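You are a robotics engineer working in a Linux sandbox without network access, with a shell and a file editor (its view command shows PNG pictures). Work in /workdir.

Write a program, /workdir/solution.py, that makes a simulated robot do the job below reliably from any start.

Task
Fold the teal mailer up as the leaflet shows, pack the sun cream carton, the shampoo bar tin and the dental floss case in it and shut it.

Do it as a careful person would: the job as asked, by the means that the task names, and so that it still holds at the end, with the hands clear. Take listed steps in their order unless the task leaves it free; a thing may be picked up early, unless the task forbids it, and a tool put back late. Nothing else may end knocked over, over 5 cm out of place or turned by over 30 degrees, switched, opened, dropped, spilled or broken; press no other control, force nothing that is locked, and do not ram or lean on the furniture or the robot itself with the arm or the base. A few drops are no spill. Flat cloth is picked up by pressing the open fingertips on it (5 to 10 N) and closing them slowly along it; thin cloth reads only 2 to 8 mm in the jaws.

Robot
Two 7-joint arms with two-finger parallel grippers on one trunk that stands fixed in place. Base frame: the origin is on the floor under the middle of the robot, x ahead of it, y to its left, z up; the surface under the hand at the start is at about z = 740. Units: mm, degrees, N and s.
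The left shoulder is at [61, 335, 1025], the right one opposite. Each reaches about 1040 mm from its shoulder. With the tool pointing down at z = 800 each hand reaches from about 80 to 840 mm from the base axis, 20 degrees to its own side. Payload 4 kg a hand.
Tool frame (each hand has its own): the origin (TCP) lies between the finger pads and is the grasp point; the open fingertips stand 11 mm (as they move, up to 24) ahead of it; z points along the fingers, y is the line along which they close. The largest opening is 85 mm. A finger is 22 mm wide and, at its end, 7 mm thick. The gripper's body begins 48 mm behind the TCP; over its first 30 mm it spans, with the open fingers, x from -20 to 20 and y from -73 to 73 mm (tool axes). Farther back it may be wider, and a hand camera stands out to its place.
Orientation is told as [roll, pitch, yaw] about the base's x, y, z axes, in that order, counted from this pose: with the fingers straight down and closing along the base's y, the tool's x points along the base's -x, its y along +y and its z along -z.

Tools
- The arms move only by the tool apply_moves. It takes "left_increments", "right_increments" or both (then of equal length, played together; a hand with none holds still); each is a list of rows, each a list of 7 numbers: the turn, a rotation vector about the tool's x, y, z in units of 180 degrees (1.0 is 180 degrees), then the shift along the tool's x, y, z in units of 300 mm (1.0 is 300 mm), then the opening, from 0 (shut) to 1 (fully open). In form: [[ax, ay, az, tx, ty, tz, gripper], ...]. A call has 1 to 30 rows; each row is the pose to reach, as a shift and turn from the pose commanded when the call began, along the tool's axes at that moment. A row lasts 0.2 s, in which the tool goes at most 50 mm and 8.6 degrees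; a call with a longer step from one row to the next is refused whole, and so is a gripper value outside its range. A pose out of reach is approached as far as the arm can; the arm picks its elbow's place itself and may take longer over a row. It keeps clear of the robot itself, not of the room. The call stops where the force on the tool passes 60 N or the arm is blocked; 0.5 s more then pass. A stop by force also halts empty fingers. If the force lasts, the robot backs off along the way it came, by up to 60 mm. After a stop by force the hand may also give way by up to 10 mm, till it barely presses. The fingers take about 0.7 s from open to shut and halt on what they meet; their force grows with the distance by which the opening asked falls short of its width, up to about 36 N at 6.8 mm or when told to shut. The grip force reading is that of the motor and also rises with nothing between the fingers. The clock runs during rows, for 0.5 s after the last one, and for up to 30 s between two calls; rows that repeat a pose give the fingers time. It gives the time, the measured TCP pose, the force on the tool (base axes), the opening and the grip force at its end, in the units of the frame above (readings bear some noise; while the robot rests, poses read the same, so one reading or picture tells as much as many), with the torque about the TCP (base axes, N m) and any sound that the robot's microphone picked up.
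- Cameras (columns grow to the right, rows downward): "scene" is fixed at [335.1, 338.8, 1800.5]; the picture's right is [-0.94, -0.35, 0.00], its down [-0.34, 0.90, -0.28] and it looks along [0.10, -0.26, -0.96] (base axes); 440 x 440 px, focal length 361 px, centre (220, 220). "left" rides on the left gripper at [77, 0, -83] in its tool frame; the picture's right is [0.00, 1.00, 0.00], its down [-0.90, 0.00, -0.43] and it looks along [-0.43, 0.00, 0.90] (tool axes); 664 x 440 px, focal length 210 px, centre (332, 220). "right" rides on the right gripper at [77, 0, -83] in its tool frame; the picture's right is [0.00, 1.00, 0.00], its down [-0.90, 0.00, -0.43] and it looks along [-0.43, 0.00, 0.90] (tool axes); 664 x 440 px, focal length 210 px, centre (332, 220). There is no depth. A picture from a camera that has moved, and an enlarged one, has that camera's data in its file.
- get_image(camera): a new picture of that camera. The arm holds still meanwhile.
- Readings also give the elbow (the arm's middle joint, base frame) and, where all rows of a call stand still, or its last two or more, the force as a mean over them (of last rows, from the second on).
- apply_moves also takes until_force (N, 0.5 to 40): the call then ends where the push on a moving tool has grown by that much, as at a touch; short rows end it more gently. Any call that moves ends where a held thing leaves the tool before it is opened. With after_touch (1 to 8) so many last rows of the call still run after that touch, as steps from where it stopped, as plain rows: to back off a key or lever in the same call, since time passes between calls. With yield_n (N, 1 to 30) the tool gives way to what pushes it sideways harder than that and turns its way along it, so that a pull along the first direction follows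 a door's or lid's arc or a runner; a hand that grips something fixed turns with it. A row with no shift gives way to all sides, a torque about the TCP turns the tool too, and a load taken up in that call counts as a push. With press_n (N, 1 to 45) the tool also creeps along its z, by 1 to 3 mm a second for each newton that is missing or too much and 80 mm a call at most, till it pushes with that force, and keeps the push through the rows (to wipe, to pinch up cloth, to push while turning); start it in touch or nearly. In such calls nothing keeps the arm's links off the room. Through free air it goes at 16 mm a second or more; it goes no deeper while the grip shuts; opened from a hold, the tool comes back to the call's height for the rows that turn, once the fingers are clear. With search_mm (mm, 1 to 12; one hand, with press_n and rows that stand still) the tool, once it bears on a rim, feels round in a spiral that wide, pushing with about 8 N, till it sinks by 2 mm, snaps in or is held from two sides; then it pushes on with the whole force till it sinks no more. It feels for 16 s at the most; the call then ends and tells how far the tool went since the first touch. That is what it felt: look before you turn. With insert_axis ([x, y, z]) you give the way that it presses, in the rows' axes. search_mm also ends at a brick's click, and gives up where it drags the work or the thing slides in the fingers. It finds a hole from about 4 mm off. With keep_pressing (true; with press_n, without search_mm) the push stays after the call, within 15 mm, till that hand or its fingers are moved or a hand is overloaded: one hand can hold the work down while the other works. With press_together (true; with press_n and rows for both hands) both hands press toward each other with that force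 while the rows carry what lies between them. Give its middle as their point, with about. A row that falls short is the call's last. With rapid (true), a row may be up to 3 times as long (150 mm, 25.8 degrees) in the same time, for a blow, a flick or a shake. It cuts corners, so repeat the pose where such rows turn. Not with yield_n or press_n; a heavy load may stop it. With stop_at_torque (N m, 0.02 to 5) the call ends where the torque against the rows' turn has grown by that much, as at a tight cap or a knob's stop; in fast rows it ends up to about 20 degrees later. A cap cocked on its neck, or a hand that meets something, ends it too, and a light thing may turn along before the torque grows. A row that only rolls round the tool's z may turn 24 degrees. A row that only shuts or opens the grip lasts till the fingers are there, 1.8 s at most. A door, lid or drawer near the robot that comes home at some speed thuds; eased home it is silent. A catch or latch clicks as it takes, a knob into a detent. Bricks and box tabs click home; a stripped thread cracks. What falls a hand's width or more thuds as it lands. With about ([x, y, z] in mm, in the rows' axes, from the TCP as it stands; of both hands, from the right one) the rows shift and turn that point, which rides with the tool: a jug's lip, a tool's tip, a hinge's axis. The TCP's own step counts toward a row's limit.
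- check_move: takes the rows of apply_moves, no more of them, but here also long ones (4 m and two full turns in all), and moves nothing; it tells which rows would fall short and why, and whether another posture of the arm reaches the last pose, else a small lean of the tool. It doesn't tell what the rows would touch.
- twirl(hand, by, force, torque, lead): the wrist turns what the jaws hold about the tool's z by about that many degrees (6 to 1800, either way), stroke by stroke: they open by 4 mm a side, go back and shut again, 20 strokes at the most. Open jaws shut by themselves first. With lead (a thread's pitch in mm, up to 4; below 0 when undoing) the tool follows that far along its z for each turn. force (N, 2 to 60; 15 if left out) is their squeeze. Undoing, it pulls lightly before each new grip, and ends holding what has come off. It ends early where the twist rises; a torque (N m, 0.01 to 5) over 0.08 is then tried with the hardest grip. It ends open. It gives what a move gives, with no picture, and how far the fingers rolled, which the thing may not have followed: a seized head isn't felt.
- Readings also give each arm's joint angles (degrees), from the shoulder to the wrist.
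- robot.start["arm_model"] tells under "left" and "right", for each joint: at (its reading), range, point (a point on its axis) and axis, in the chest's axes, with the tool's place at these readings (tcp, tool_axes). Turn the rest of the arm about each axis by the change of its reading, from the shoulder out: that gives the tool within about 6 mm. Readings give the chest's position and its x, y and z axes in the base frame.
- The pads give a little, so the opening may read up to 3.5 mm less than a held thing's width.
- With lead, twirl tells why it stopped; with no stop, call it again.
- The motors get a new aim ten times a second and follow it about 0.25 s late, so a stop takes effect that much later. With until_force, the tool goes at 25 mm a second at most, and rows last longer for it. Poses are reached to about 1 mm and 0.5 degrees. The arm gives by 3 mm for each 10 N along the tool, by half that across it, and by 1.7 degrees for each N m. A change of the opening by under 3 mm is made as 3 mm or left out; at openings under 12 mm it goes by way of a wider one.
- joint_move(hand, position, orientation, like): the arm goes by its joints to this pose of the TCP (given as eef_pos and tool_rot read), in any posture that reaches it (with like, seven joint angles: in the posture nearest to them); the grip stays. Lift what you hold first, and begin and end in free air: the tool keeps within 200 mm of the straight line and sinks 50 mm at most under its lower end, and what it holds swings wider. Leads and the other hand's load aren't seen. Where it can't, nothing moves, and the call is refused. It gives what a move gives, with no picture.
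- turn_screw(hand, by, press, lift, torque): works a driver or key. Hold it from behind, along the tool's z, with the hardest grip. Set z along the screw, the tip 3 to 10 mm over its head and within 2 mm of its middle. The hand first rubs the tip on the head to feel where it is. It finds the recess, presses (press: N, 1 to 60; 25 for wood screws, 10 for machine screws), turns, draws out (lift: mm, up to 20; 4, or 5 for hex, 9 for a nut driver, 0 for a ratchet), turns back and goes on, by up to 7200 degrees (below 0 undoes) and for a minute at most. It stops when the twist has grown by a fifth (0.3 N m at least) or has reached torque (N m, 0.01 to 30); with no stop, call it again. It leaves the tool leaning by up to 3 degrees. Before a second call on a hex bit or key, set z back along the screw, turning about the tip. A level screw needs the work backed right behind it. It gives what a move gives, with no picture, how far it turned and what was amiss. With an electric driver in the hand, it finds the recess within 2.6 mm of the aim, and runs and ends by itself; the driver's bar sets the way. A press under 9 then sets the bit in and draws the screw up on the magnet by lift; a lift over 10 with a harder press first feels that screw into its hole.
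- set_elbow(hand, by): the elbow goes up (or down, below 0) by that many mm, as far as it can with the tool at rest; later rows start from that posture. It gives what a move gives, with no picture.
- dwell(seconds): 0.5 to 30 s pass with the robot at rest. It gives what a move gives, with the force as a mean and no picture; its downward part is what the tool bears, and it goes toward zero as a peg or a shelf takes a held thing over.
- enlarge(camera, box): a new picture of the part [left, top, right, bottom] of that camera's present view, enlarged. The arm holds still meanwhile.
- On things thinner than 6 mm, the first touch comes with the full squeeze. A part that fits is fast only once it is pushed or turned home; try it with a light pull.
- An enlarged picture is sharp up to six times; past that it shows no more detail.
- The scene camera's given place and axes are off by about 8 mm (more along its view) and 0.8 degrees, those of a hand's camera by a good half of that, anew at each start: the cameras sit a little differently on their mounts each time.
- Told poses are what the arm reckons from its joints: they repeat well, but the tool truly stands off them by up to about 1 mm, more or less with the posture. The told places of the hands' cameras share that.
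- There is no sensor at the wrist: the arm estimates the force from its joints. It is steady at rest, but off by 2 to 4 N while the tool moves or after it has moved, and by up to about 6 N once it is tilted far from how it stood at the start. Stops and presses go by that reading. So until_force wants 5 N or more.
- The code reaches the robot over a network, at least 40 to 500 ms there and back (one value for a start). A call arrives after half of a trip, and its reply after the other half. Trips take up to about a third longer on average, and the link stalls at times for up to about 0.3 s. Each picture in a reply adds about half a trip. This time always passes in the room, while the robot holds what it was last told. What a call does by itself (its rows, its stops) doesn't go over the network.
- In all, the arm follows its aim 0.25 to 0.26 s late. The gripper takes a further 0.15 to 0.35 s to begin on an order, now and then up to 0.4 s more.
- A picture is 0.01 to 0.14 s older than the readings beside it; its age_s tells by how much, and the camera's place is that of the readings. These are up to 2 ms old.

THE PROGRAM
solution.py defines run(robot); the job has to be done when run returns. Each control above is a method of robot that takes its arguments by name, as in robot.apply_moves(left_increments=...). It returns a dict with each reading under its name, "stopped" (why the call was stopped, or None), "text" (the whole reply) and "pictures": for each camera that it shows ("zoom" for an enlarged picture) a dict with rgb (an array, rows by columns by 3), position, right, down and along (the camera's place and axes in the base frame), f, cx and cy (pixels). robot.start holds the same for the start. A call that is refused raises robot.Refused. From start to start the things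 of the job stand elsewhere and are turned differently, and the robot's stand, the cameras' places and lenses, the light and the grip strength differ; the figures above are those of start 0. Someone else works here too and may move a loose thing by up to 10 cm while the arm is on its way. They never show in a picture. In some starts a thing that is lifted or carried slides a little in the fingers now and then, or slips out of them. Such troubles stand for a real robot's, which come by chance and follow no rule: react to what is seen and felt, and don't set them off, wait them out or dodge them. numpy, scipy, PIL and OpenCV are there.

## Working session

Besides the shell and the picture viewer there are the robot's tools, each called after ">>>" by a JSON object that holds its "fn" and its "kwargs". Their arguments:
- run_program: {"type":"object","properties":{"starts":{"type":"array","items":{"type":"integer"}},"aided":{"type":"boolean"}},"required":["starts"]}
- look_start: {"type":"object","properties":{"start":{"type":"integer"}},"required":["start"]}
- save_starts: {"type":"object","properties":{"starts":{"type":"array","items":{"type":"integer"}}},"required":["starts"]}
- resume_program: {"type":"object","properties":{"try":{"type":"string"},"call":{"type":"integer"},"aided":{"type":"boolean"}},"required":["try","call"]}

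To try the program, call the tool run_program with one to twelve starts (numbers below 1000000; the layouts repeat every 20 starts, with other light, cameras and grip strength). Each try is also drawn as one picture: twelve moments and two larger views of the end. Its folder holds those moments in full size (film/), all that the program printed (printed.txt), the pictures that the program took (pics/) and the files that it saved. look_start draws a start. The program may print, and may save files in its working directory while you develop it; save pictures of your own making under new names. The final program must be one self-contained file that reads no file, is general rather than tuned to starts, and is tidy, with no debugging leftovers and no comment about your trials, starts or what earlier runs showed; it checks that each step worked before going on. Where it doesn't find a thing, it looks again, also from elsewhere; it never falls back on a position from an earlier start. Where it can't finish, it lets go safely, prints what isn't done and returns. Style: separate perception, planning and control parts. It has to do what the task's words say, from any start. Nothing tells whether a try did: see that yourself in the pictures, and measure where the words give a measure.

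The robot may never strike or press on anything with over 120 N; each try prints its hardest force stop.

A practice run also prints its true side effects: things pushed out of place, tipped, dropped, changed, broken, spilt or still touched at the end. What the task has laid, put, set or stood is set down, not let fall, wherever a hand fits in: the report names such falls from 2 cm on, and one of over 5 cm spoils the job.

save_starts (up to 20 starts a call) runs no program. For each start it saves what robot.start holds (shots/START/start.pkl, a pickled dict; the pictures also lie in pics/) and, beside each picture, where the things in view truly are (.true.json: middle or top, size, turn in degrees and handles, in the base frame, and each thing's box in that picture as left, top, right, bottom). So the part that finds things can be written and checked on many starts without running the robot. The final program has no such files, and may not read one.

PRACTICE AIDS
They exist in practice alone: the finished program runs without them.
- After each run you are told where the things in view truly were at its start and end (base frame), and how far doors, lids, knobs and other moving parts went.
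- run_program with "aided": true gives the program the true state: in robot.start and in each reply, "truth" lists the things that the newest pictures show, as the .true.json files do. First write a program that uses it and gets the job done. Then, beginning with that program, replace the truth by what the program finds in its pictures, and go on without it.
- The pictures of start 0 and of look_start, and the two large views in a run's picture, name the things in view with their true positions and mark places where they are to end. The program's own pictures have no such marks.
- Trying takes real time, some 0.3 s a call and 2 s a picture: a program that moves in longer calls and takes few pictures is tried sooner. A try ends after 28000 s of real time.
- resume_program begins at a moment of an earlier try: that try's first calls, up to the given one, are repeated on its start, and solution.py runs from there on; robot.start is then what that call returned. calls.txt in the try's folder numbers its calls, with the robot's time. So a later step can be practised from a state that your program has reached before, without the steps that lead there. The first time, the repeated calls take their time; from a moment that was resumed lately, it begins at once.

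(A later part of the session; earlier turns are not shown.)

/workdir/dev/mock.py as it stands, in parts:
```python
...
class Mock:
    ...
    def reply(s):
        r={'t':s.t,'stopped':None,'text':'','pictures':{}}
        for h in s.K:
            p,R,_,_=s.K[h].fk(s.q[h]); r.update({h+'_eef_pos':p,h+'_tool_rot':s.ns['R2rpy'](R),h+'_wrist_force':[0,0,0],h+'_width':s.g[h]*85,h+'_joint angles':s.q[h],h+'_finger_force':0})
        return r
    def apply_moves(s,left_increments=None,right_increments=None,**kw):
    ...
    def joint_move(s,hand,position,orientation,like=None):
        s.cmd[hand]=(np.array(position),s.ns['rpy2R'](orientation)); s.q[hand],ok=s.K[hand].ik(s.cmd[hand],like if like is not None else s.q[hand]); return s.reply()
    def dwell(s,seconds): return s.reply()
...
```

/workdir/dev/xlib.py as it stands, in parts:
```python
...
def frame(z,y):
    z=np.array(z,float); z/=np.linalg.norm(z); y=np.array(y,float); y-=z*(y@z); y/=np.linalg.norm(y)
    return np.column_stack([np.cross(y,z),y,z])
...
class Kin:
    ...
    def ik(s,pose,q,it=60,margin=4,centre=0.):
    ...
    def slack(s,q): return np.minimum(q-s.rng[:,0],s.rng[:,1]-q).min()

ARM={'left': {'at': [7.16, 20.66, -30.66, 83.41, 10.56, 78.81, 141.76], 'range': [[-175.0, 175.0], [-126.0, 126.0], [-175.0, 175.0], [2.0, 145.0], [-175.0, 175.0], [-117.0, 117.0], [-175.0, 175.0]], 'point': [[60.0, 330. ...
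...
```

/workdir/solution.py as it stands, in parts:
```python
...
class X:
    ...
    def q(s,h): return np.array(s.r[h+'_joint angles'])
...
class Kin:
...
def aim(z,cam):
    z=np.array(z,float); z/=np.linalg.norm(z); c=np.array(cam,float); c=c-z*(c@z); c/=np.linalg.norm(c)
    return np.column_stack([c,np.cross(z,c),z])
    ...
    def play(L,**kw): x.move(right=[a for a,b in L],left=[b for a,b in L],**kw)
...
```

```bash
cd /workdir/runs/032_start8; ls pics | head -12 | tr '\n' ' '; ls pics | wc -l; cat pics/$(ls pics | grep left.json | sed -n 2p); echo; head -c 600 calls.txt; du -sh /workdir/runs; df -h /workdir | tail -1; cd /workdir/dev; python3 - <<'E'
from PIL import Image
W=Image.new('RGB',(498*4,330*3))
for i,(n,h) in enumerate([(n,h) for n in ('s1','s2','s3','s4','s5','s6') for h in ('left','right')]):
    W.paste(Image.open(f'/workdir/runs/032_start8/{n}_{h}.png').resize((498,330)),((i%4)*498,(i//4)*330))
W.save('/tmp/m.png')
E
```

```text
000_left.json 000_left.png 000_right.json 000_right.png 000_scene.json 000_scene.png 011_scene.json 011_scene.png 024_scene.json 024_scene.png 029_scene.json 029_scene.png 68
{"position": [381.7, 507.9, 1052.7], "right": [-0.978, -0.2086, -0.0046], "down": [-0.2051, 0.965, -0.1637], "along": [0.0386, -0.1593, -0.9865], "f": 209.6, "cx": 332.0, "cy": 220.0, "age_s": 0.055}
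1 14.2 s joint_move
2 17.9 s joint_move
3 20.7 s apply_moves
4 22.7 s apply_moves
5 23.9 s apply_moves
6 26.5 s apply_moves
7 28.2 s apply_moves
8 28.3 s get_image
9 31.4 s apply_moves
10 32.1 s apply_moves
11 34.0 s apply_moves
12 36.8 s apply_moves
13 39.4 s apply_moves
14 45.0 s dwell
15 48.2 s apply_moves
16 52.7 s apply_moves
17 52.8 s get_image
18 56.4 s apply_moves
19 58.4 s apply_moves
20 59.9 s apply_moves
21 60.0 s get_image
22 62.0 s apply_moves
23 64.2 s apply_moves
24 65.8 s apply_moves
25 68.2 s apply_moves
26 71.4 s apply_moves
27 74.3 s apply_moves
28 75.9 s apply_moves
29 77.3337M	/workdir/runs
/dev/vda        252G  1.8G   80G   3% /
```

View /tmp/m.png

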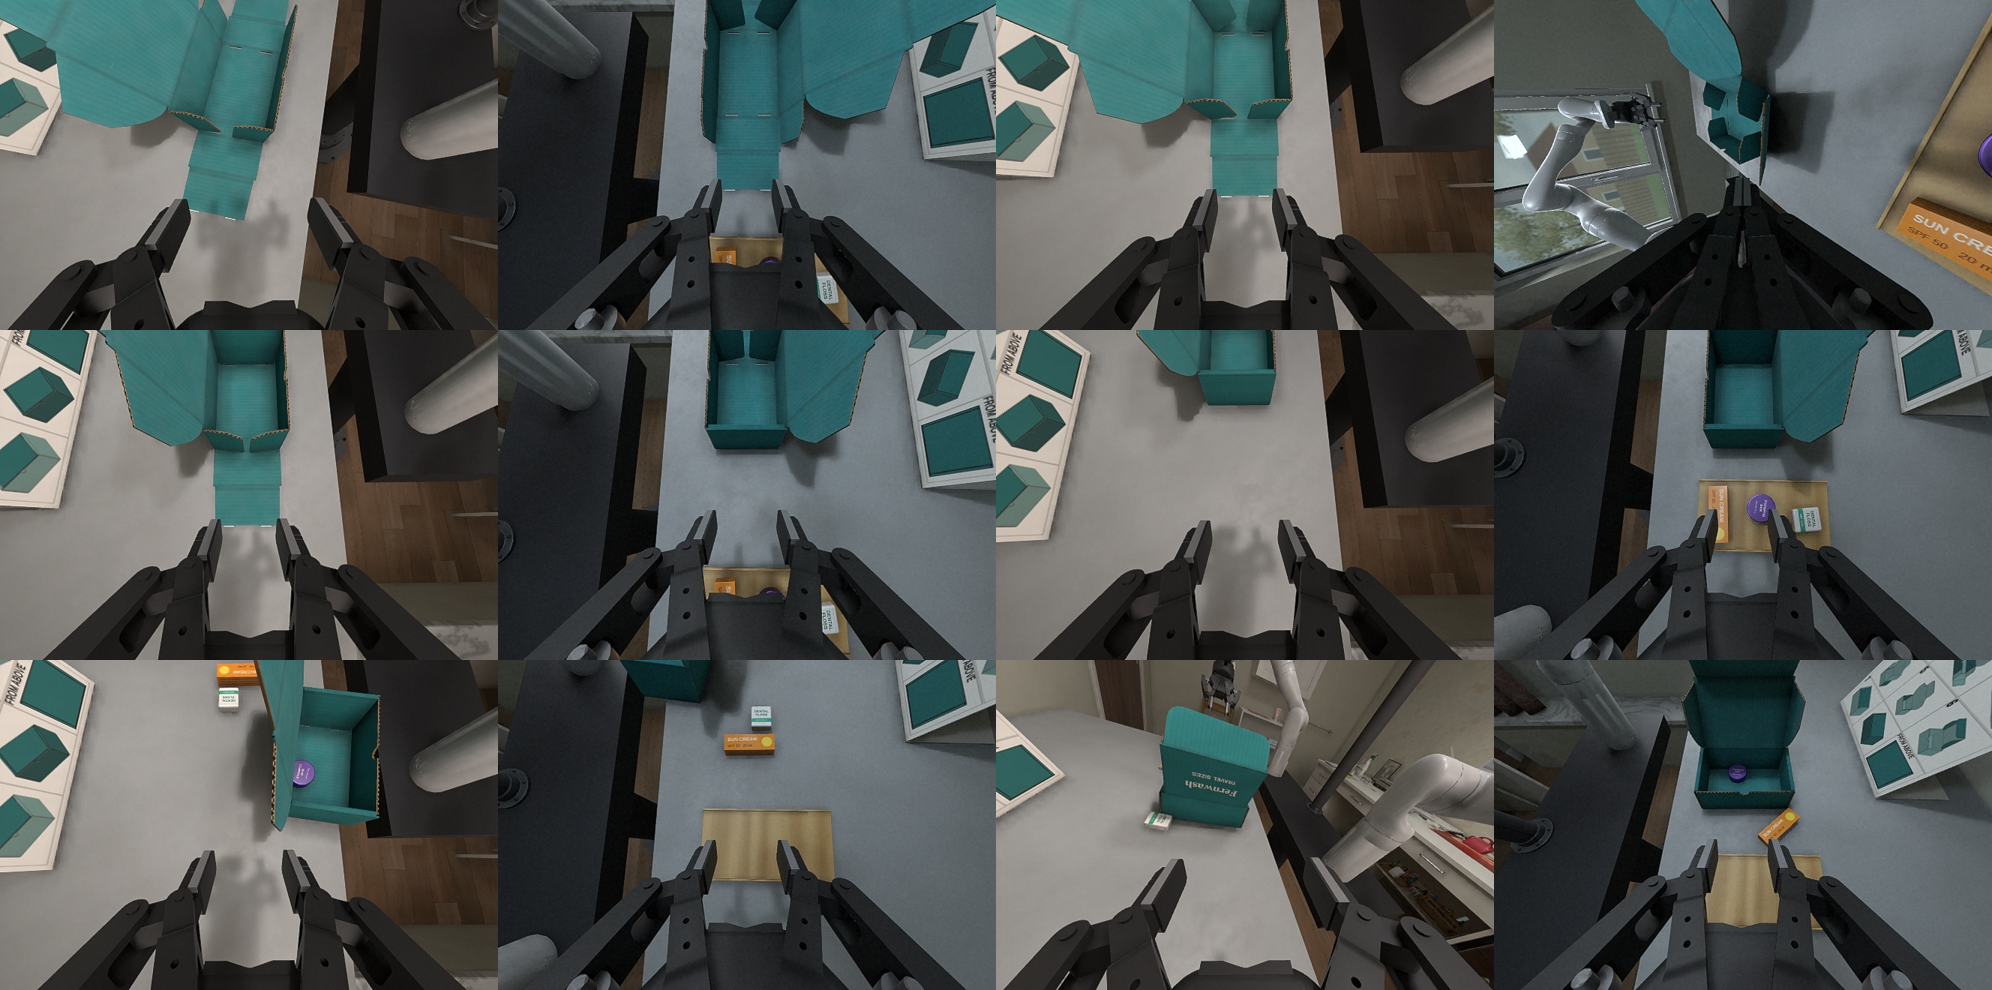

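```bash
mkdir -p /workdir/src; cd /workdir/src; grep -h "stopped in" ../runs/0[23]*/log.txt | sed 's/.*stopped in/stopped in/' | sed -E 's/[0-9]+/N/g' | sort | uniq -c | cut -c1-260
cat > a_geometry.py <<'E'
"""Fold a flat roll-end mailer, pack three toiletries in it and shut it.

Units are mm, degrees and newtons; poses are 4x4 matrices. The mailer's frame lies on the
table under the middle of its floor panel: u points toward the lid, v to the left, w up.
`side` is +1 for the left and -1 for the right, of the robot and of the mailer alike.

The parts are: geometry and models, perception, planning (hand paths), control, the job.
"""
import re
from collections import namedtuple

import cv2
import numpy as np
from scipy.spatial.transform import Rotation

# ======================================================================================
# Geometry and models
# ======================================================================================

TABLE = 740.0
LEFT, RIGHT = 1, -1
HAND = {LEFT: "left", RIGHT: "right"}
U, V, W = np.eye(3)
TOOL_AT_REST = np.diag([-1.0, 1.0, -1.0])


def sin(degrees):
    return np.sin(np.radians(degrees))


def cos(degrees):
    return np.cos(np.radians(degrees))


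def unit(vector):
    return np.asarray(vector, float) / np.linalg.norm(vector)


def pose(rotation=np.eye(3), position=(0, 0, 0)):
    matrix = np.eye(4)
    matrix[:3, :3], matrix[:3, 3] = rotation, position
    return matrix


def shift(*offset):
    return pose(position=offset)


def turn(axis, degrees, about=(0, 0, 0)):
    """Rotation about a unit axis through a point."""
    x, y, z = axis
    cross = np.array([[0, -z, y], [z, 0, -x], [-y, x, 0]])
    rotation = np.eye(3) + sin(degrees) * cross + (1 - cos(degrees)) * cross @ cross
    return pose(rotation, about - rotation @ about)


def on_table(x, y, yaw):
    return shift(x, y, TABLE) @ turn(W, yaw)


def apply(matrix, points):
    return np.asarray(points, float) @ matrix[:3, :3].T + matrix[:3, 3]


def inverse(matrix):
    return np.linalg.inv(matrix)


def wrap(degrees, period=360.0):
    return (degrees + period / 2) % period - period / 2


# ---- The mailer: panels of 3 mm card, as they lie in the flat blank -------------------

CARD = 3.0
HALF_DEPTH = 66.5    # u of the front and back creases
HALF_WIDTH = 108.5   # v of the side creases
FRONT_EDGE = 139.5   # -u of the front wall's free edge
LID_CREASE = 138.7
TUCK_CREASE = 268.6
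WING_CREASE = 97.3
SIDE_EDGE = 260.0    # v of the inner walls' free edges

Panel = namedtuple("Panel", "parent crease axis outline")


def flap(name, side):
    return HAND[side] + " " + name


def _panels():
    def both_sides(half):
        return half + [(u, -v) for u, v in reversed(half)]

    panels = {
        "floor": Panel(None, None, None, both_sides([(-HALF_DEPTH, HALF_WIDTH), (HALF_DEPTH, HALF_WIDTH)])),
        "front": Panel("floor", -HALF_DEPTH * U, V, both_sides([(-FRONT_EDGE, 105), (-HALF_DEPTH, 105)])),
        "back": Panel("floor", HALF_DEPTH * U, -V, both_sides([(HALF_DEPTH, 105), (LID_CREASE, 105)])),
        "lid": Panel("back", LID_CREASE * U, -V, both_sides([(LID_CREASE, 97.3), (TUCK_CREASE, 97.3)])),
        "tuck": Panel("lid", TUCK_CREASE * U, -V,
                      both_sides([(TUCK_CREASE, 93.5), (318, 93.5), (331, 87), (337, 74)])),
    }
    ear = [(71, 105), (135.5, 105), (133.5, 145), (121, 170), (71, 170)]
    flaps = {
        "back ear": ("back", 105, ear),
        "front ear": ("front", 105, [(-u, v) for u, v in ear]),
        "outer wall": ("floor", HALF_WIDTH, [(-69.5, HALF_WIDTH), (69.5, HALF_WIDTH), (69.5, 181.4), (-69.5, 181.4)]),
        "wall top": ("outer wall", 181.4, [(-65, 181.4), (65, 181.4), (65, 188.6), (-65, 188.6)]),
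        "inner wall": ("wall top", 188.6, [(-65, 188.6), (65, 188.6), (61.5, SIDE_EDGE), (-61.5, SIDE_EDGE)]),
        "wing": ("lid", WING_CREASE, [(140, WING_CREASE), (264, WING_CREASE), (239, 164), (197, 164),
                                      (177, 152), (158, 135), (145, 116)]),
    }
    for side in HAND:
        for name, (parent, crease, outline) in flaps.items():
            panels[flap(name, side)] = Panel(flap(parent, side) if parent in flaps else parent,
                                             side * crease * V, side * U, [(u, side * v) for u, v in outline])
    return panels


PANELS = _panels()


def folded(angles):
    """Where each panel goes, in the mailer's frame, with its creases bent by these angles."""
    places = {}
    for name, panel in PANELS.items():
        place = places.get(panel.parent, np.eye(4))
        if angles.get(name):
            place = place @ turn(panel.axis, angles[name], panel.crease + CARD / 2 * W)
        places[name] = place
    return places


def frame_of(state):
    """A thing's frame. A state is a dict: x, y, yaw and, for the mailer, its crease angles."""
    return on_table(state["x"], state["y"], state["yaw"])


# ---- The gripper ----------------------------------------------------------------------

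OPEN = 85.0
HALF_FINGER = 11.0
WRIST = 310.0   # from the TCP back to the wrist


def tip_reach(gap):
    """How far the fingertips stand ahead of the TCP at this opening."""
    return np.sqrt(57.15 ** 2 - (gap / 2 - 5.2) ** 2) - 32.9


def chain(joints, count=4):
    """Balls (x, y, z, radius) strung along a line of balls."""
    joints = np.array(joints, float)
    return np.vstack([np.linspace(a, b, count) for a, b in zip(joints, joints[1:])])


def gripper_balls(tool, gap):
    """Balls (x, y, z, radius) that cover a hand."""
    half, tip = gap / 2, tip_reach(gap)
    balls = [chain([(0, 0, -80, 36), (0, 0, -160, 47), (0, 0, -WRIST, 47)], 5),
             chain([(50, 0, -100, 18), (82, 0, -100, 18)], 2), chain([(58, -28, -155, 24), (58, 28, -155, 24)], 3)]
    for s in (1, -1):
        balls.append(chain([(0, s * (half + 3.5), tip - 8, 11), (0, s * (half + 6), tip - 35, 12),
                            (0, s * (half + 22), tip - 50, 17), (0, s * (56 + gap / 7), -65 - gap / 3.2, 17)]))
        balls.append(chain([(0, s * (half + 6), tip - 40, 17), (0, s * 13, -62, 18)]))
    balls = np.vstack(balls)
    balls[:, :3] = apply(tool, balls[:, :3])
    return balls
E
cat > d_control.py <<'E'


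# ======================================================================================
# Control
# ======================================================================================

class Mishap(Exception):
    """A step did not go as planned."""


class Arms:
    """Moves the two hands through waypoints given in the base frame."""

    ROWS_PER_CALL = 30
    TURN_PER_ROW = 8.0
    EASY_POSTURE = [0, 35, -10, 95, 0, 55, 45]

    def __init__(self, robot):
        self.robot = robot
        self.reading = robot.start
        self.clicks = 0
        self.aim = {side: Way(self.tool(side), min(OPEN, self.width(side))) for side in HAND}

    def read(self, side, name):
        return np.array(self.reading[f"{HAND[side]}_{name}"], float)

    def tool(self, side):
        rotation = Rotation.from_euler("xyz", self.read(side, "tool_rot"), degrees=True).as_matrix()
        return pose(rotation @ TOOL_AT_REST, self.read(side, "eef_pos"))

    def width(self, side):
        return float(self.read(side, "width"))

    def force(self, side):
        return self.read(side, "mean force" if f"{HAND[side]}_mean force" in self.reading else "wrist_force")

    def _note(self, reply):
        self.reading = reply
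        self.clicks += str(reply.get("heard", "")).count("click")

    def _resync(self, side):
        self.aim[side] = Way(self.tool(side), self.aim[side].gap)

    def picture(self, side):
        return self.robot.get_image(camera=HAND[side])["pictures"][HAND[side]]

    def wait(self, seconds):
        self._note(self.robot.dwell(seconds=seconds))

    def jump(self, side, way, like=EASY_POSTURE):
        """Go by the joints, through free air, into a posture near the given one."""
        rpy = Rotation.from_matrix(way.tool[:3, :3] @ TOOL_AT_REST).as_euler("xyz", degrees=True)
        self._note(self.robot.joint_move(hand=HAND[side], position=way.tool[:3, 3].tolist(),
                                         orientation=rpy.tolist(), like=list(like)))
        self._resync(side)

    def _rows(self, paths, step):
        """Cut paths of equally many waypoints into rows that are short enough to play."""
        rows, last = [], {side: self.aim[side] for side in paths}
        for ways in zip(*paths.values()):
            goals = {side: Way(way.tool, last[side].gap if way.gap is None else way.gap)
                     for side, way in zip(paths, ways)}
            count = 1
            for side, goal in goals.items():
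                offset, spin = difference(last[side].tool, goal.tool)
                count = max(count, np.linalg.norm(offset) / step, np.linalg.norm(spin) / self.TURN_PER_ROW)
            count = int(np.ceil(count))
            rows += [{side: between(last[side], goals[side], (k + 1) / count) for side in paths}
                     for k in range(count)]
            last = goals
        return rows

    def _play(self, rows, **options):
        increments = {}
        for side in rows[0]:
            steps = [(*difference(self.aim[side].tool, row[side].tool), row[side].gap) for row in rows]
            increments[f"{HAND[side]}_increments"] = [
                [*(spin / 180).tolist(), *(offset / 300).tolist(), float(np.clip(gap / OPEN, 0, 1))]
                for offset, spin, gap in steps]
        self._note(self.robot.apply_moves(**increments, **options))
        self.aim.update(rows[-1])
        return self.reading["stopped"]

    def move_both(self, paths, step=45.0, settle=0):
        """Play paths ({side: waypoints}) together, `step` mm a row at most."""
        rows = self._rows(paths, step)
        rows += rows[-1:] * settle
        for first in range(0, len(rows), self.ROWS_PER_CALL):
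            stopped = self._play(rows[first:first + self.ROWS_PER_CALL])
            if stopped:
                raise Mishap(stopped)

    def move(self, side, path, step=45.0, settle=0):
        self.move_both({side: path}, step, settle)

    def grip(self, side, gap, settle=2):
        self.move(side, [Way(self.aim[side].tool, gap)], settle=settle)
        return self.width(side)
E
cat > c_plan.py <<'E'


# ======================================================================================
# Planning: hand paths, as lists of waypoints
# ======================================================================================

Way = namedtuple("Way", "tool gap")   # the TCP's pose and the opening (None keeps it)


def difference(start, end):
    """Shift and rotation vector (degrees) from one pose to another, in the first one's axes."""
    change = inverse(start) @ end
    return change[:3, 3], Rotation.from_matrix(change[:3, :3]).as_rotvec(degrees=True)


def between(start, end, share):
    offset, spin = difference(start.tool, end.tool)
    change = pose(Rotation.from_rotvec(spin * share, degrees=True).as_matrix(), offset * share)
    return Way(start.tool @ change, start.gap + (end.gap - start.gap) * share)


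def placed(frame, path):
    return [Way(frame @ way.tool, way.gap) for way in path]


def pointing(along, camera):
    """Tool axes with the fingers along one direction and the camera toward another."""
    z = unit(along)
    x = unit(camera - z * (camera @ z))
    return np.column_stack([x, np.cross(z, x), z])


def slanting(toward, degrees):
    """A direction that leans this far from straight down."""
    return unit(toward) * sin(degrees) - W * cos(degrees)


def at(point, axes, gap=None, ahead=0.0):
    """The waypoint that has `point` this far ahead of the TCP."""
    return Way(pose(axes, np.asarray(point, float) - ahead * axes[:, 2]), gap)


def lookout(target, heading, tilt, distance):
    """The waypoint from which the hand's camera looks at a point, tilted toward a heading."""
    toward = np.array([cos(heading), sin(heading), 0])
    axes = pointing(slanting(toward, tilt + 25.5), slanting(toward, tilt + 115.5))
    camera = np.asarray(target, float) - distance * slanting(toward, tilt + 10)
    return Way(pose(axes, camera - axes @ [77, 0, -83]), OPEN)
E
cat > ../dev/x1.py <<'E'

import pickle
def run(robot):
    arms=Arms(robot); T={}
    for t in robot.start['truth']: T[t['name']]=t
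    m=T['teal mailer']; c=apply(on_table(*m['centre'][:2],m['yaw']+90),[60,0,0]); rec=[]
    def shot(side,tag):
        r=robot.get_image(camera=HAND[side])
        for t in r['truth']: T[t['name']]=t
        rec.append((tag,side,dict(r['pictures'][HAND[side]]),{k:v for k,v in arms.reading.items() if k[:4] in('left','righ')}))
        print(tag,arms.read(side,'joint angles').round())
    away=lambda s:at([430,s*480+70,1020],pointing(slanting(-s*V,35),-s*V),OPEN)
    arms.jump(RIGHT,away(RIGHT))
    for side in (LEFT,RIGHT):
        for hd,tilt,d in ((-90*side,20,440),(0,0,400),(90,-20,420) if side==LEFT else (165,-25,420),(-90*side,-10,380)):
            arms.jump(side,lookout(c,hd,tilt,d)); shot(side,'cal')
        arms.jump(side,away(side))
    b=np.array(T['shampoo bar tin']['centre'])
    for hd,tilt,d in ((90,-10,400),(0,-10,300),(90,-25.5,260)):
        arms.jump(RIGHT,lookout(b,hd,tilt,d)); shot(RIGHT,'items')
    pickle.dump((rec,T),open('rec.pkl','wb'))
E
cat a_geometry.py c_plan.py d_control.py ../dev/x1.py > ../solution.py; cd ../dev; cat > kin2.py <<'E'
import numpy as np,pickle,json,glob
src=open('/workdir/dev/xlib.py').read(); ns={}; exec(src,ns); Kin=ns['Kin']; rpy2R=ns['rpy2R']; R2rpy=ns['R2rpy']; ARM=ns['ARM']
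E
python3 - <<'E'
exec(open('/workdir/dev/kin2.py').read()); exec(open('/workdir/solution.py').read())
for c in ([415,145,740],[530,270,740],[450,55,740],[450,260,740]):
  for side in (LEFT,RIGHT):
    K=Kin(ARM[HAND[side]]); o=[]
    for hd,tilt,d in ((-90*side,20,440),(0,0,400),(90,-20,420) if side==LEFT else (165,-25,420),(-90*side,-10,380)):
        w=lookout(c,hd,tilt,d); q,ok=K.ik((w.tool[:3,3],w.tool[:3,:3]),Arms.EASY_POSTURE,centre=1); o.append((ok,round(K.slack(q))))
    print(c,side,o)
E
```

```text
      1 stopped in row N (left hand): the held thing left the tool; the commanded pose is now the measured one
      5 stopped in row N (left hand): the held thing left the tool; the commanded pose is now the measured one 
      2 stopped in row N (right hand): the arm was blocked; the commanded pose is now the measured one 
      2 stopped in row N (right hand): the force on the tool passed its limit at N N (the readings are from after the stop); the commanded pose is now the measured one 
      3 stopped in row N (right hand): the held thing left the tool; the commanded pose is now the measured one 
[415, 145, 740] 1 [(True, 39), (True, 22), (True, 36), (True, 42)]
[415, 145, 740] -1 [(True, 32), (True, 35), (True, 20), (True, 54)]
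[530, 270, 740] 1 [(True, 21), (True, 23), (True, 33), (True, 42)]
[530, 270, 740] -1 [(True, 59), (True, 33), (False, 36), (True, 18)]
[450, 55, 740] 1 [(True, 43), (True, 35), (True, 30), (True, 52)]
[450, 55, 740] -1 [(True, 38), (True, 43), (True, 26), (True, 54)]
[450, 260, 740] 1 [(True, 26), (True, 16), (True, 38), (True, 47)]
[450, 260, 740] -1 [(True, 43), (True, 38), (False, 26), (True, 42)]
```

```bash
cd /workdir/src; sed -i 's/(90,-20,420) if side==LEFT else (165,-25,420)/(70*side,-35,400)/' ../dev/x1.py; cat a_geometry.py c_plan.py d_control.py ../dev/x1.py > ../solution.py; python3 - <<'E'
exec(open('/workdir/dev/kin2.py').read()); exec(open('/workdir/solution.py').read())
for c in ([415,145,740],[530,270,740],[450,55,740],[450,260,740]):
  for side in (LEFT,RIGHT):
    K=Kin(ARM[HAND[side]]); w=lookout(c,70*side,-35,400); q,ok=K.ik((w.tool[:3,3],w.tool[:3,:3]),Arms.EASY_POSTURE,centre=1); print(ok,q.round(),w.tool[:3,3].round())
E
```

```text
True [ 21.  14.  17.  93. -14.  76. -72.] [ 442.  220. 1033.]
True [  50.   32.   16.   67.  -18.   80. -104.] [ 442.   70. 1033.]
True [  5.  30.  21.  70. -18.  87. -54.] [ 557.  345. 1033.]
False [  52.   57.   50.   25.  -52.   98. -105.] [ 557.  195. 1033.]
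True [ 31.  22.  17.  83. -16.  77. -81.] [ 477.  130. 1033.]
True [ 41.  28.  17.  73. -18.  79. -93.] [ 477.  -20. 1033.]
True [  7.  19.  20.  87. -15.  80. -55.] [ 477.  335. 1033.]
True [  51.   51.   17.   30.  -22.   96. -114.] [ 477.  185. 1033.]
```

>>> {"fn": "run_program", "kwargs": {"starts": [4,13,19,26], "aided": true}}

```text
start 4: the program crashed; ended at 44 s after 15 calls; force stops 0; side effects: none; picture: runs/033_start4/film.png
truly, at the start (base frame, mm): teal mailer middle [474.0, 240.0, 741.0], turned -61.0 degrees; sun cream carton middle [429.0, -153.0, 756.0], turned -86.0 degrees; teal mailer inside top [477.0, 242.0, 743.0], turned -61.0 degrees; shampoo bar tin middle [508.0, -140.0, 755.0], turned -97.0 degrees; dental floss case middle [594.0, -159.0, 754.0], turned -83.0 degrees; toiletry board middle [514.0, -152.0, 745.0], turned -89.0 degrees; teal mailer back wall middle [564.0, 289.0, 741.0], turned to -0.0 degrees (shut 90.0, open 0.0); teal mailer front wall middle [384.0, 191.0, 741.0], turned to 0.0 degrees (shut 90.0, open 0.0); teal mailer right outer wall middle [543.0, 113.0, 741.0], turned to 0.0 degrees (shut 90.0, open 0.0); teal mailer right back ear middle [628.0, 170.0, 741.0], turned to 0.0 degrees (shut 90.0, open 0.0); teal mailer right front ear middle [449.0, 73.0, 741.0], turned to -0.0 degrees (shut 90.0, open 0.0); teal mailer right wall top middle [562.0, 78.0, 741.0], turned to 0.0 degrees (shut 90.0, open 0.0); teal mailer left outer wall middle [404.0, 367.0, 741.0], turned to 0.0 degrees (shut 90.0, open 0.0); teal mailer left back ear middle [498.0, 407.0, 741.0], turned to 0.0 degrees (shut 90.0, open 0.0); teal mailer lid middle [653.0, 338.0, 741.0], turned to 0.0 degrees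 (shut 90.0, open 0.0); teal mailer right inner wall middle [581.0, 43.0, 741.0], turned to 0.0 degrees (shut 90.0, open 0.0)
truly, at the end (base frame, mm): teal mailer middle [474.0, 240.0, 741.0], turned -61.0 degrees; sun cream carton middle [429.0, -153.0, 756.0], turned -86.0 degrees; teal mailer inside top [477.0, 242.0, 743.0], turned -61.0 degrees; shampoo bar tin middle [508.0, -140.0, 755.0], turned -97.0 degrees; dental floss case middle [594.0, -159.0, 754.0], turned -83.0 degrees; teal mailer front wall middle [384.0, 191.0, 741.0], turned to 0.0 degrees (shut 90.0, open 0.0); teal mailer left outer wall middle [404.0, 367.0, 741.0], turned to 0.0 degrees (shut 90.0, open 0.0); teal mailer left front ear middle [320.0, 310.0, 741.0], turned to -0.0 degrees (shut 90.0, open 0.0); teal mailer left inner wall middle [366.0, 437.0, 741.0], turned to 0.0 degrees (shut 90.0, open 0.0); teal mailer left wall top middle [385.0, 402.0, 741.0], turned to 0.0 degrees (shut 90.0, open 0.0); teal mailer back wall middle [564.0, 289.0, 741.0], turned to -0.0 degrees (shut 90.0, open 0.0); teal mailer left back ear middle [498.0, 407.0, 741.0], turned to 0.0 degrees (shut 90.0, open 0.0); teal mailer left lid wing middle [594.0, 447.0, 741.0], turned to 0.0 degrees (shut 90.0, open 0.0); teal mailer right outer wall middle [543.0, 113.0, 741.0], turned to 0.0 degrees (shut 90.0, open 0.0); teal mailer right front ear middle [449.0, 73.0, 741.0], turned to -0.0 degrees (shut 90.0, open 0.0); teal mailer right back ear middle [628.0, 170.0, 741.0], turned to 0.0 degrees (shut 90.0, open 0.0)
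truly, parts that move: teal mailer back wall turns from 90 (shut) to 0 (open) degrees: -0 at the start, -0 to -0 on the way, -0 at the end; teal mailer front wall turns from 90 (shut) to 0 (open) degrees: 0 at the start, 0 to 0 on the way, 0 at the end; teal mailer right outer wall turns from 90 (shut) to 0 (open) degrees: 0 at the start, 0 to 0 on the way, 0 at the end; teal mailer right back ear turns from 90 (shut) to 0 (open) degrees: 0 at the start, 0 to 0 on the way, 0 at the end; teal mailer right front ear turns from 90 (shut) to 0 (open) degrees: -0 at the start, -0 to -0 on the way, -0 at the end; teal mailer right wall top turns from 90 (shut) to 0 (open) degrees: 0 at the start, 0 to 0 on the way, 0 at the end; teal mailer left outer wall turns from 90 (shut) to 0 (open) degrees: 0 at the start, 0 to 0 on the way, 0 at the end; teal mailer left back ear turns from 90 (shut) to 0 (open) degrees: 0 at the start, 0 to 0 on the way, 0 at the end
cal [-61.  57. -58.  61.   1.  94. 104.]
cal [-43.  -8. -50. 121.  -5.  39.  -4.]
cal [ 27.  41.  71.  72. -44.  99. -34.]
cal [-38.  32. -49.  82.   8.  74.  82.]
cal [ -7.  40. -45.  87. -20.  42.  77.]
cal [ 86.  59.  71.  37. -37.  87. -48.]
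Traceback (most recent call last):
  File "solution.py", line 330, in run
    arms.jump(side,lookout(c,hd,tilt,d)); shot(side,'cal')
    ~~~~~~~~~^^^^^^^^^^^^^^^^^^^^^^^^^^^
  File "solution.py", line 269, in jump
    self._note(self.robot.joint_move(hand=HAND[side], position=way.tool[:3, 3].tolist(),
               ~~~~~~~~~~~~~~~~~~~~~^^^^^^^^^^^^^^^^^^^^^^^^^^^^^^^^^^^^^^^^^^^^^^^^^^^^
Refused: it found no way there; nothing moved

start 13: the program crashed; ended at 33 s after 13 calls; force stops 0; side effects: none; picture: runs/033_start13/film.png
truly, at the start (base frame, mm): teal mailer middle [422.0, 194.0, 741.0], turned -64.0 degrees; sun cream carton middle [321.0, -169.0, 756.0], turned -87.0 degrees; teal mailer inside top [426.0, 196.0, 743.0], turned -64.0 degrees; shampoo bar tin middle [401.0, -157.0, 755.0], turned -98.0 degrees; dental floss case middle [486.0, -177.0, 754.0], turned -84.0 degrees; toiletry board middle [406.0, -169.0, 745.0], turned -90.0 degrees; teal mailer front wall middle [330.0, 148.0, 741.0], turned to 0.0 degrees (shut 90.0, open 0.0); teal mailer back wall middle [515.0, 240.0, 741.0], turned to -0.0 degrees (shut 90.0, open 0.0); teal mailer right outer wall middle [487.0, 64.0, 741.0], turned to 0.0 degrees (shut 90.0, open 0.0); teal mailer right inner wall middle [522.0, -7.0, 741.0], turned to 0.0 degrees (shut 90.0, open 0.0); teal mailer right front ear middle [391.0, 28.0, 741.0], turned to -0.0 degrees (shut 90.0, open 0.0); teal mailer right back ear middle [573.0, 118.0, 741.0], turned to 0.0 degrees (shut 90.0, open 0.0); teal mailer right wall top middle [504.0, 29.0, 741.0], turned to 0.0 degrees (shut 90.0, open 0.0); teal mailer left outer wall middle [358.0, 324.0, 741.0], turned to 0.0 degrees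 (shut 90.0, open 0.0); teal mailer left front ear middle [271.0, 270.0, 741.0], turned to -0.0 degrees (shut 90.0, open 0.0); teal mailer left back ear middle [453.0, 360.0, 741.0], turned to 0.0 degrees (shut 90.0, open 0.0)
truly, at the end (base frame, mm): teal mailer middle [422.0, 194.0, 741.0], turned -64.0 degrees; sun cream carton middle [321.0, -169.0, 756.0], turned -87.0 degrees; teal mailer inside top [426.0, 196.0, 743.0], turned -64.0 degrees; shampoo bar tin middle [401.0, -157.0, 755.0], turned -98.0 degrees; dental floss case middle [486.0, -177.0, 754.0], turned -84.0 degrees; teal mailer right wall top middle [504.0, 29.0, 741.0], turned to 0.0 degrees (shut 90.0, open 0.0); teal mailer right inner wall middle [522.0, -7.0, 741.0], turned to 0.0 degrees (shut 90.0, open 0.0); teal mailer right outer wall middle [487.0, 64.0, 741.0], turned to 0.0 degrees (shut 90.0, open 0.0); teal mailer right front ear middle [391.0, 28.0, 741.0], turned to -0.0 degrees (shut 90.0, open 0.0); teal mailer right back ear middle [573.0, 118.0, 741.0], turned to 0.0 degrees (shut 90.0, open 0.0); toiletry board middle [406.0, -169.0, 745.0], turned -90.0 degrees; teal mailer front wall middle [330.0, 148.0, 741.0], turned to 0.0 degrees (shut 90.0, open 0.0); teal mailer left inner wall middle [322.0, 395.0, 741.0], turned to 0.0 degrees (shut 90.0, open 0.0); teal mailer left back ear middle [453.0, 360.0, 741.0], turned to 0.0 degrees (shut 90.0, open 0.0); teal mailer left lid wing middle [550.0, 397.0, 741.0], turned to 0.0 degrees (shut 90.0, open 0.0); teal mailer left wall top middle [340.0, 360.0, 741.0], turned to 0.0 degrees (shut 90.0, open 0.0)
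truly, parts that move: teal mailer front wall turns from 90 (shut) to 0 (open) degrees: 0 at the start, 0 to 0 on the way, 0 at the end; teal mailer back wall turns from 90 (shut) to 0 (open) degrees: -0 at the start, -0 to -0 on the way, -0 at the end; teal mailer right outer wall turns from 90 (shut) to 0 (open) degrees: 0 at the start, 0 to 0 on the way, 0 at the end; teal mailer right inner wall turns from 90 (shut) to 0 (open) degrees: 0 at the start, 0 to 0 on the way, 0 at the end; teal mailer right front ear turns from 90 (shut) to 0 (open) degrees: -0 at the start, -0 to -0 on the way, -0 at the end; teal mailer right back ear turns from 90 (shut) to 0 (open) degrees: 0 at the start, 0 to 0 on the way, 0 at the end; teal mailer right wall top turns from 90 (shut) to 0 (open) degrees: 0 at the start, 0 to 0 on the way, 0 at the end; teal mailer left outer wall turns from 90 (shut) to 0 (open) degrees: 0 at the start, 0 to 0 on the way, 0 at the end
cal [-65.  46. -52.  80.  -8.  84. 110.]
cal [-42. -19. -52. 124. -14.  44.  -4.]
cal [ 41.  37.  77.  84. -41.  95. -35.]
cal [-34.  22. -43.  93.  -0.  69.  84.]
cal [-18.  34. -52. 100. -24.  39.  83.]
Traceback (most recent call last):
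  File "solution.py", line 330, in run
    arms.jump(side,lookout(c,hd,tilt,d)); shot(side,'cal')
    ~~~~~~~~~^^^^^^^^^^^^^^^^^^^^^^^^^^^
  File "solution.py", line 269, in jump
    self._note(self.robot.joint_move(hand=HAND[side], position=way.tool[:3, 3].tolist(),
               ~~~~~~~~~~~~~~~~~~~~~^^^^^^^^^^^^^^^^^^^^^^^^^^^^^^^^^^^^^^^^^^^^^^^^^^^^
Refused: it found no way there; nothing moved

start 19: the program crashed; ended at 36 s after 13 calls; force stops 0; side effects: none; picture: runs/033_start19/film.png
truly, at the start (base frame, mm): teal mailer middle [391.0, 73.0, 741.0], turned -109.0 degrees; sun cream carton middle [428.0, -271.0, 756.0], turned -96.0 degrees; teal mailer inside top [395.0, 71.0, 743.0], turned -109.0 degrees; shampoo bar tin middle [508.0, -272.0, 755.0], turned -107.0 degrees; dental floss case middle [589.0, -305.0, 754.0], turned -93.0 degrees; toiletry board middle [511.0, -284.0, 745.0], turned -99.0 degrees; teal mailer front wall middle [294.0, 106.0, 741.0], turned to 0.0 degrees (shut 90.0, open 0.0); teal mailer right outer wall middle [345.0, -65.0, 741.0], turned to 0.0 degrees (shut 90.0, open 0.0); teal mailer back wall middle [489.0, 40.0, 741.0], turned to -0.0 degrees (shut 90.0, open 0.0); teal mailer right front ear middle [252.0, -23.0, 741.0], turned to -0.0 degrees (shut 90.0, open 0.0); teal mailer right lid wing middle [546.0, -111.0, 741.0], turned to 0.0 degrees (shut 90.0, open 0.0); teal mailer right back ear middle [445.0, -88.0, 741.0], turned to 0.0 degrees (shut 90.0, open 0.0); teal mailer right wall top middle [333.0, -102.0, 741.0], turned to 0.0 degrees (shut 90.0, open 0.0); teal mailer left outer wall middle [438.0, 210.0, 741.0], turned to 0.0 degrees (shut 90.0, open 0.0); teal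 mailer left front ear middle [338.0, 233.0, 741.0], turned to -0.0 degrees (shut 90.0, open 0.0); teal mailer right inner wall middle [320.0, -140.0, 741.0], turned to 0.0 degrees (shut 90.0, open 0.0)
truly, at the end (base frame, mm): teal mailer middle [391.0, 73.0, 741.0], turned -109.0 degrees; sun cream carton middle [428.0, -271.0, 756.0], turned -96.0 degrees; teal mailer inside top [395.0, 71.0, 743.0], turned -109.0 degrees; shampoo bar tin middle [508.0, -272.0, 755.0], turned -107.0 degrees; dental floss case middle [589.0, -305.0, 754.0], turned -93.0 degrees; teal mailer right back ear middle [445.0, -88.0, 741.0], turned to 0.0 degrees (shut 90.0, open 0.0); teal mailer right lid wing middle [546.0, -111.0, 741.0], turned to 0.0 degrees (shut 90.0, open 0.0); teal mailer right wall top middle [333.0, -102.0, 741.0], turned to 0.0 degrees (shut 90.0, open 0.0); teal mailer right inner wall middle [320.0, -140.0, 741.0], turned to 0.0 degrees (shut 90.0, open 0.0); toiletry board middle [511.0, -284.0, 745.0], turned -99.0 degrees; teal mailer right outer wall middle [345.0, -65.0, 741.0], turned to 0.0 degrees (shut 90.0, open 0.0); teal mailer back wall middle [489.0, 40.0, 741.0], turned to -0.0 degrees (shut 90.0, open 0.0); teal mailer lid middle [585.0, 8.0, 741.0], turned to 0.0 degrees (shut 90.0, open 0.0); teal mailer right front ear middle [252.0, -23.0, 741.0], turned to -0.0 degrees (shut 90.0, open 0.0); teal mailer tuck flap middle [678.0, -24.0, 741.0], turned to -0.0 degrees (shut 90.0, open 0.0); teal mailer left inner wall middle [463.0, 285.0, 741.0], turned to 0.0 degrees (shut 90.0, open 0.0)
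truly, parts that move: teal mailer front wall turns from 90 (shut) to 0 (open) degrees: 0 at the start, 0 to 0 on the way, 0 at the end; teal mailer right outer wall turns from 90 (shut) to 0 (open) degrees: 0 at the start, 0 to 0 on the way, 0 at the end; teal mailer back wall turns from 90 (shut) to 0 (open) degrees: -0 at the start, -0 to -0 on the way, -0 at the end; teal mailer right front ear turns from 90 (shut) to 0 (open) degrees: -0 at the start, -0 to -0 on the way, -0 at the end; teal mailer right lid wing turns from 90 (shut) to 0 (open) degrees: 0 at the start, 0 to 0 on the way, 0 at the end; teal mailer right back ear turns from 90 (shut) to 0 (open) degrees: 0 at the start, 0 to 0 on the way, 0 at the end; teal mailer right wall top turns from 90 (shut) to 0 (open) degrees: 0 at the start, 0 to 0 on the way, 0 at the end; teal mailer left outer wall turns from 90 (shut) to 0 (open) degrees: 0 at the start, 0 to 0 on the way, 0 at the end
cal [-55.  32. -48. 102. -24.  66. 111.]
cal [-55. -30. -83. 110. -21.  52. -24.]
cal [ 62.  36.  75.  84. -42.  91. -57.]
cal [  1.  19. -26.  94.  -7.  63.  68.]
cal [-46.  31. -56. 107. -24.  53. 100.]
Traceback (most recent call last):
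  File "solution.py", line 330, in run
    arms.jump(side,lookout(c,hd,tilt,d)); shot(side,'cal')
    ~~~~~~~~~^^^^^^^^^^^^^^^^^^^^^^^^^^^
  File "solution.py", line 269, in jump
    self._note(self.robot.joint_move(hand=HAND[side], position=way.tool[:3, 3].tolist(),
               ~~~~~~~~~~~~~~~~~~~~~^^^^^^^^^^^^^^^^^^^^^^^^^^^^^^^^^^^^^^^^^^^^^^^^^^^^
Refused: it found no way there; nothing moved

start 26: the program crashed; ended at 38 s after 13 calls; force stops 0; side effects: none; picture: runs/033_start26/film.png
truly, at the start (base frame, mm): teal mailer middle [366.0, 186.0, 741.0], turned -75.0 degrees; sun cream carton middle [348.0, -212.0, 756.0], turned -95.0 degrees; teal mailer inside top [370.0, 187.0, 743.0], turned -75.0 degrees; shampoo bar tin middle [429.0, -212.0, 755.0], turned -106.0 degrees; dental floss case middle [510.0, -243.0, 754.0], turned -92.0 degrees; toiletry board middle [432.0, -224.0, 745.0], turned -98.0 degrees; teal mailer back wall middle [466.0, 213.0, 741.0], turned to -0.0 degrees (shut 90.0, open 0.0); teal mailer right back ear middle [499.0, 82.0, 741.0], turned to 0.0 degrees (shut 90.0, open 0.0); teal mailer right outer wall middle [403.0, 46.0, 741.0], turned to 0.0 degrees (shut 90.0, open 0.0); teal mailer right inner wall middle [424.0, -31.0, 741.0], turned to 0.0 degrees (shut 90.0, open 0.0); teal mailer lid middle [563.0, 239.0, 741.0], turned to 0.0 degrees (shut 90.0, open 0.0); teal mailer right wall top middle [414.0, 7.0, 741.0], turned to 0.0 degrees (shut 90.0, open 0.0); teal mailer front wall middle [267.0, 159.0, 741.0], turned to 0.0 degrees (shut 90.0, open 0.0); teal mailer right lid wing middle [596.0, 119.0, 741.0], turned to 0.0 degrees (shut 90.0, open 0.0); teal mailer left back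 ear middle [429.0, 343.0, 741.0], turned to 0.0 degrees (shut 90.0, open 0.0); teal mailer right front ear middle [303.0, 29.0, 741.0], turned to -0.0 degrees (shut 90.0, open 0.0)
truly, at the end (base frame, mm): teal mailer middle [366.0, 186.0, 741.0], turned -75.0 degrees; sun cream carton middle [348.0, -212.0, 756.0], turned -95.0 degrees; teal mailer inside top [370.0, 187.0, 743.0], turned -75.0 degrees; shampoo bar tin middle [429.0, -212.0, 755.0], turned -106.0 degrees; teal mailer right inner wall middle [424.0, -31.0, 741.0], turned to 0.0 degrees (shut 90.0, open 0.0); teal mailer right wall top middle [414.0, 7.0, 741.0], turned to 0.0 degrees (shut 90.0, open 0.0); teal mailer right outer wall middle [403.0, 46.0, 741.0], turned to 0.0 degrees (shut 90.0, open 0.0); teal mailer right back ear middle [499.0, 82.0, 741.0], turned to 0.0 degrees (shut 90.0, open 0.0); teal mailer right front ear middle [303.0, 29.0, 741.0], turned to -0.0 degrees (shut 90.0, open 0.0); teal mailer left inner wall middle [308.0, 402.0, 741.0], turned to 0.0 degrees (shut 90.0, open 0.0); toiletry board middle [432.0, -224.0, 745.0], turned -98.0 degrees; teal mailer right lid wing middle [596.0, 119.0, 741.0], turned to 0.0 degrees (shut 90.0, open 0.0); teal mailer left back ear middle [429.0, 343.0, 741.0], turned to 0.0 degrees (shut 90.0, open 0.0); teal mailer back wall middle [466.0, 213.0, 741.0], turned to -0.0 degrees (shut 90.0, open 0.0); teal mailer left lid wing middle [532.0, 359.0, 741.0], turned to 0.0 degrees (shut 90.0, open 0.0); teal mailer left wall top middle [318.0, 364.0, 741.0], turned to 0.0 degrees (shut 90.0, open 0.0)
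truly, parts that move: teal mailer back wall turns from 90 (shut) to 0 (open) degrees: -0 at the start, -0 to -0 on the way, -0 at the end; teal mailer right back ear turns from 90 (shut) to 0 (open) degrees: 0 at the start, 0 to 0 on the way, 0 at the end; teal mailer right outer wall turns from 90 (shut) to 0 (open) degrees: 0 at the start, 0 to 0 on the way, 0 at the end; teal mailer right inner wall turns from 90 (shut) to 0 (open) degrees: 0 at the start, 0 to 0 on the way, 0 at the end; teal mailer lid turns from 90 (shut) to 0 (open) degrees: 0 at the start, 0 to 0 on the way, 0 at the end; teal mailer right wall top turns from 90 (shut) to 0 (open) degrees: 0 at the start, 0 to 0 on the way, 0 at the end; teal mailer front wall turns from 90 (shut) to 0 (open) degrees: 0 at the start, 0 to 0 on the way, 0 at the end; teal mailer right lid wing turns from 90 (shut) to 0 (open) degrees: 0 at the start, 0 to 0 on the way, 0 at the end
cal [-69.  38. -48.  91. -13.  81. 117.]
cal [-26. -25. -44. 128. -13.  47. -12.]
cal [ 47.  23.  66.  94. -29.  84. -46.]
cal [-36.  14. -43. 102.  -6.  66.  86.]
cal [-25.  29. -56. 109. -29.  37.  89.]
Traceback (most recent call last):
  File "solution.py", line 330, in run
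    arms.jump(side,lookout(c,hd,tilt,d)); shot(side,'cal')
    ~~~~~~~~~^^^^^^^^^^^^^^^^^^^^^^^^^^^
  File "solution.py", line 269, in jump
    self._note(self.robot.joint_move(hand=HAND[side], position=way.tool[:3, 3].tolist(),
               ~~~~~~~~~~~~~~~~~~~~~^^^^^^^^^^^^^^^^^^^^^^^^^^^^^^^^^^^^^^^^^^^^^^^^^^^^
Refused: it found no way there; nothing moved
```

```bash
cd /workdir; python3 - <<'E'
import pickle,numpy as np
np.set_printoptions(linewidth=200)
for s in range(20):
    st=pickle.load(open(f'shots/{s}/start.pkl','rb'))
    print(s,*[np.round(st[h+k]).astype(int) for h in('left','right') for k in('_eef_pos','_joint angles')],np.abs(np.r_[st['left_tool_rot'],st['right_tool_rot']]).max().round())
E
```

```text
0 [ 443  122 1050] [  7  21 -31  83  11  79 142] [ 480 -255 1008] [-26  27 -54  90  22  74 148] 0.0
1 [ 452   86 1033] [ 14  24 -27  81  11  77 138] [ 464 -283 1080] [-40  31 -79  84  31  90 143] 0.0
2 [ 438  141 1076] [  6  18 -28  82   8  82 145] [ 487 -242 1066] [-28  30 -66  81  27  86 143] 0.0
3 [ 494  226 1061] [-25  33 -68  79  30  88 140] [ 493 -229 1043] [-22  29 -57  82  24  82 145] 0.0
4 [ 494  226 1006] [-27  39 -72  86  37  82 133] [ 530 -121 1022] [  4  34 -36  71  19  81 142] 0.0
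5 [496 221 973] [-15  30 -44  90  22  69 146] [ 504 -203 1010] [-18  33 -56  83  28  78 140] 0.0
6 [ 490  235 1058] [ -3  20 -22  82   7  80 161] [ 509 -193  977] [-12  32 -46  86  24  72 142] 0.0
7 [514 178 979] [  1  29 -28  84  14  70 149] [ 494 -226 1040] [-24  32 -62  82  28  83 142] 0.0
8 [484 359 993] [  26   22   42   95  -15   69 -160] [ 526 -135  994] [  4  33 -31  77  17  75 144] 0.0
9 [ 499  216 1061] [ -2  22 -25  79   9  82 157] [ 505 -201 1021] [-16  32 -53  82  25  79 142] 0.0
10 [ 517  167 1034] [  4  27 -26  76  12  79 151] [ 518 -273 1002] [-27  34 -56  85  28  77 148] 0.0
11 [ 512  183 1031] [ -7  29 -42  78  20  80 145] [ 500 -214 1053] [-17  28 -51  79  22  83 146] 0.0
12 [ 522  252 1010] [-19  30 -46  82  22  77 151] [ 488 -238  986] [-24  31 -57  91  27  72 143] 0.0
13 [ 428  170 1062] [ -2  16 -33  88   8  79 148] [ 510 -188 1038] [-12  31 -50  78  23  82 143] 0.0
14 [504 204 989] [-23  41 -70  86  38  80 131] [ 506 -198  978] [-14  33 -49  87  25  72 141] 0.0
15 [524 141 986] [  5  32 -29  78  16  74 145] [ 563 -431 1001] [  22   40   66   76  -36   85 -140] 0.0
16 [ 471  272 1012] [137 -49  83  95  49  92 124] [ 452  -88 1081] [ 17  22 -23  74   9  85 141] 0.0
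17 [ 442  129 1048] [  6  20 -31  84  11  78 142] [ 492 -231 1043] [-26  32 -66  82  30  84 140] 0.0
18 [ 484  248 1007] [-29  32 -65  90  30  77 141] [ 442 -128 1068] [  1  21 -40  82  14  82 140] 0.0
19 [ 374   45 1052] [ 24  18 -25  86   8  78 130] [ 531 -333 1004] [-37  39 -67  82  36  82 150] 0.0
```

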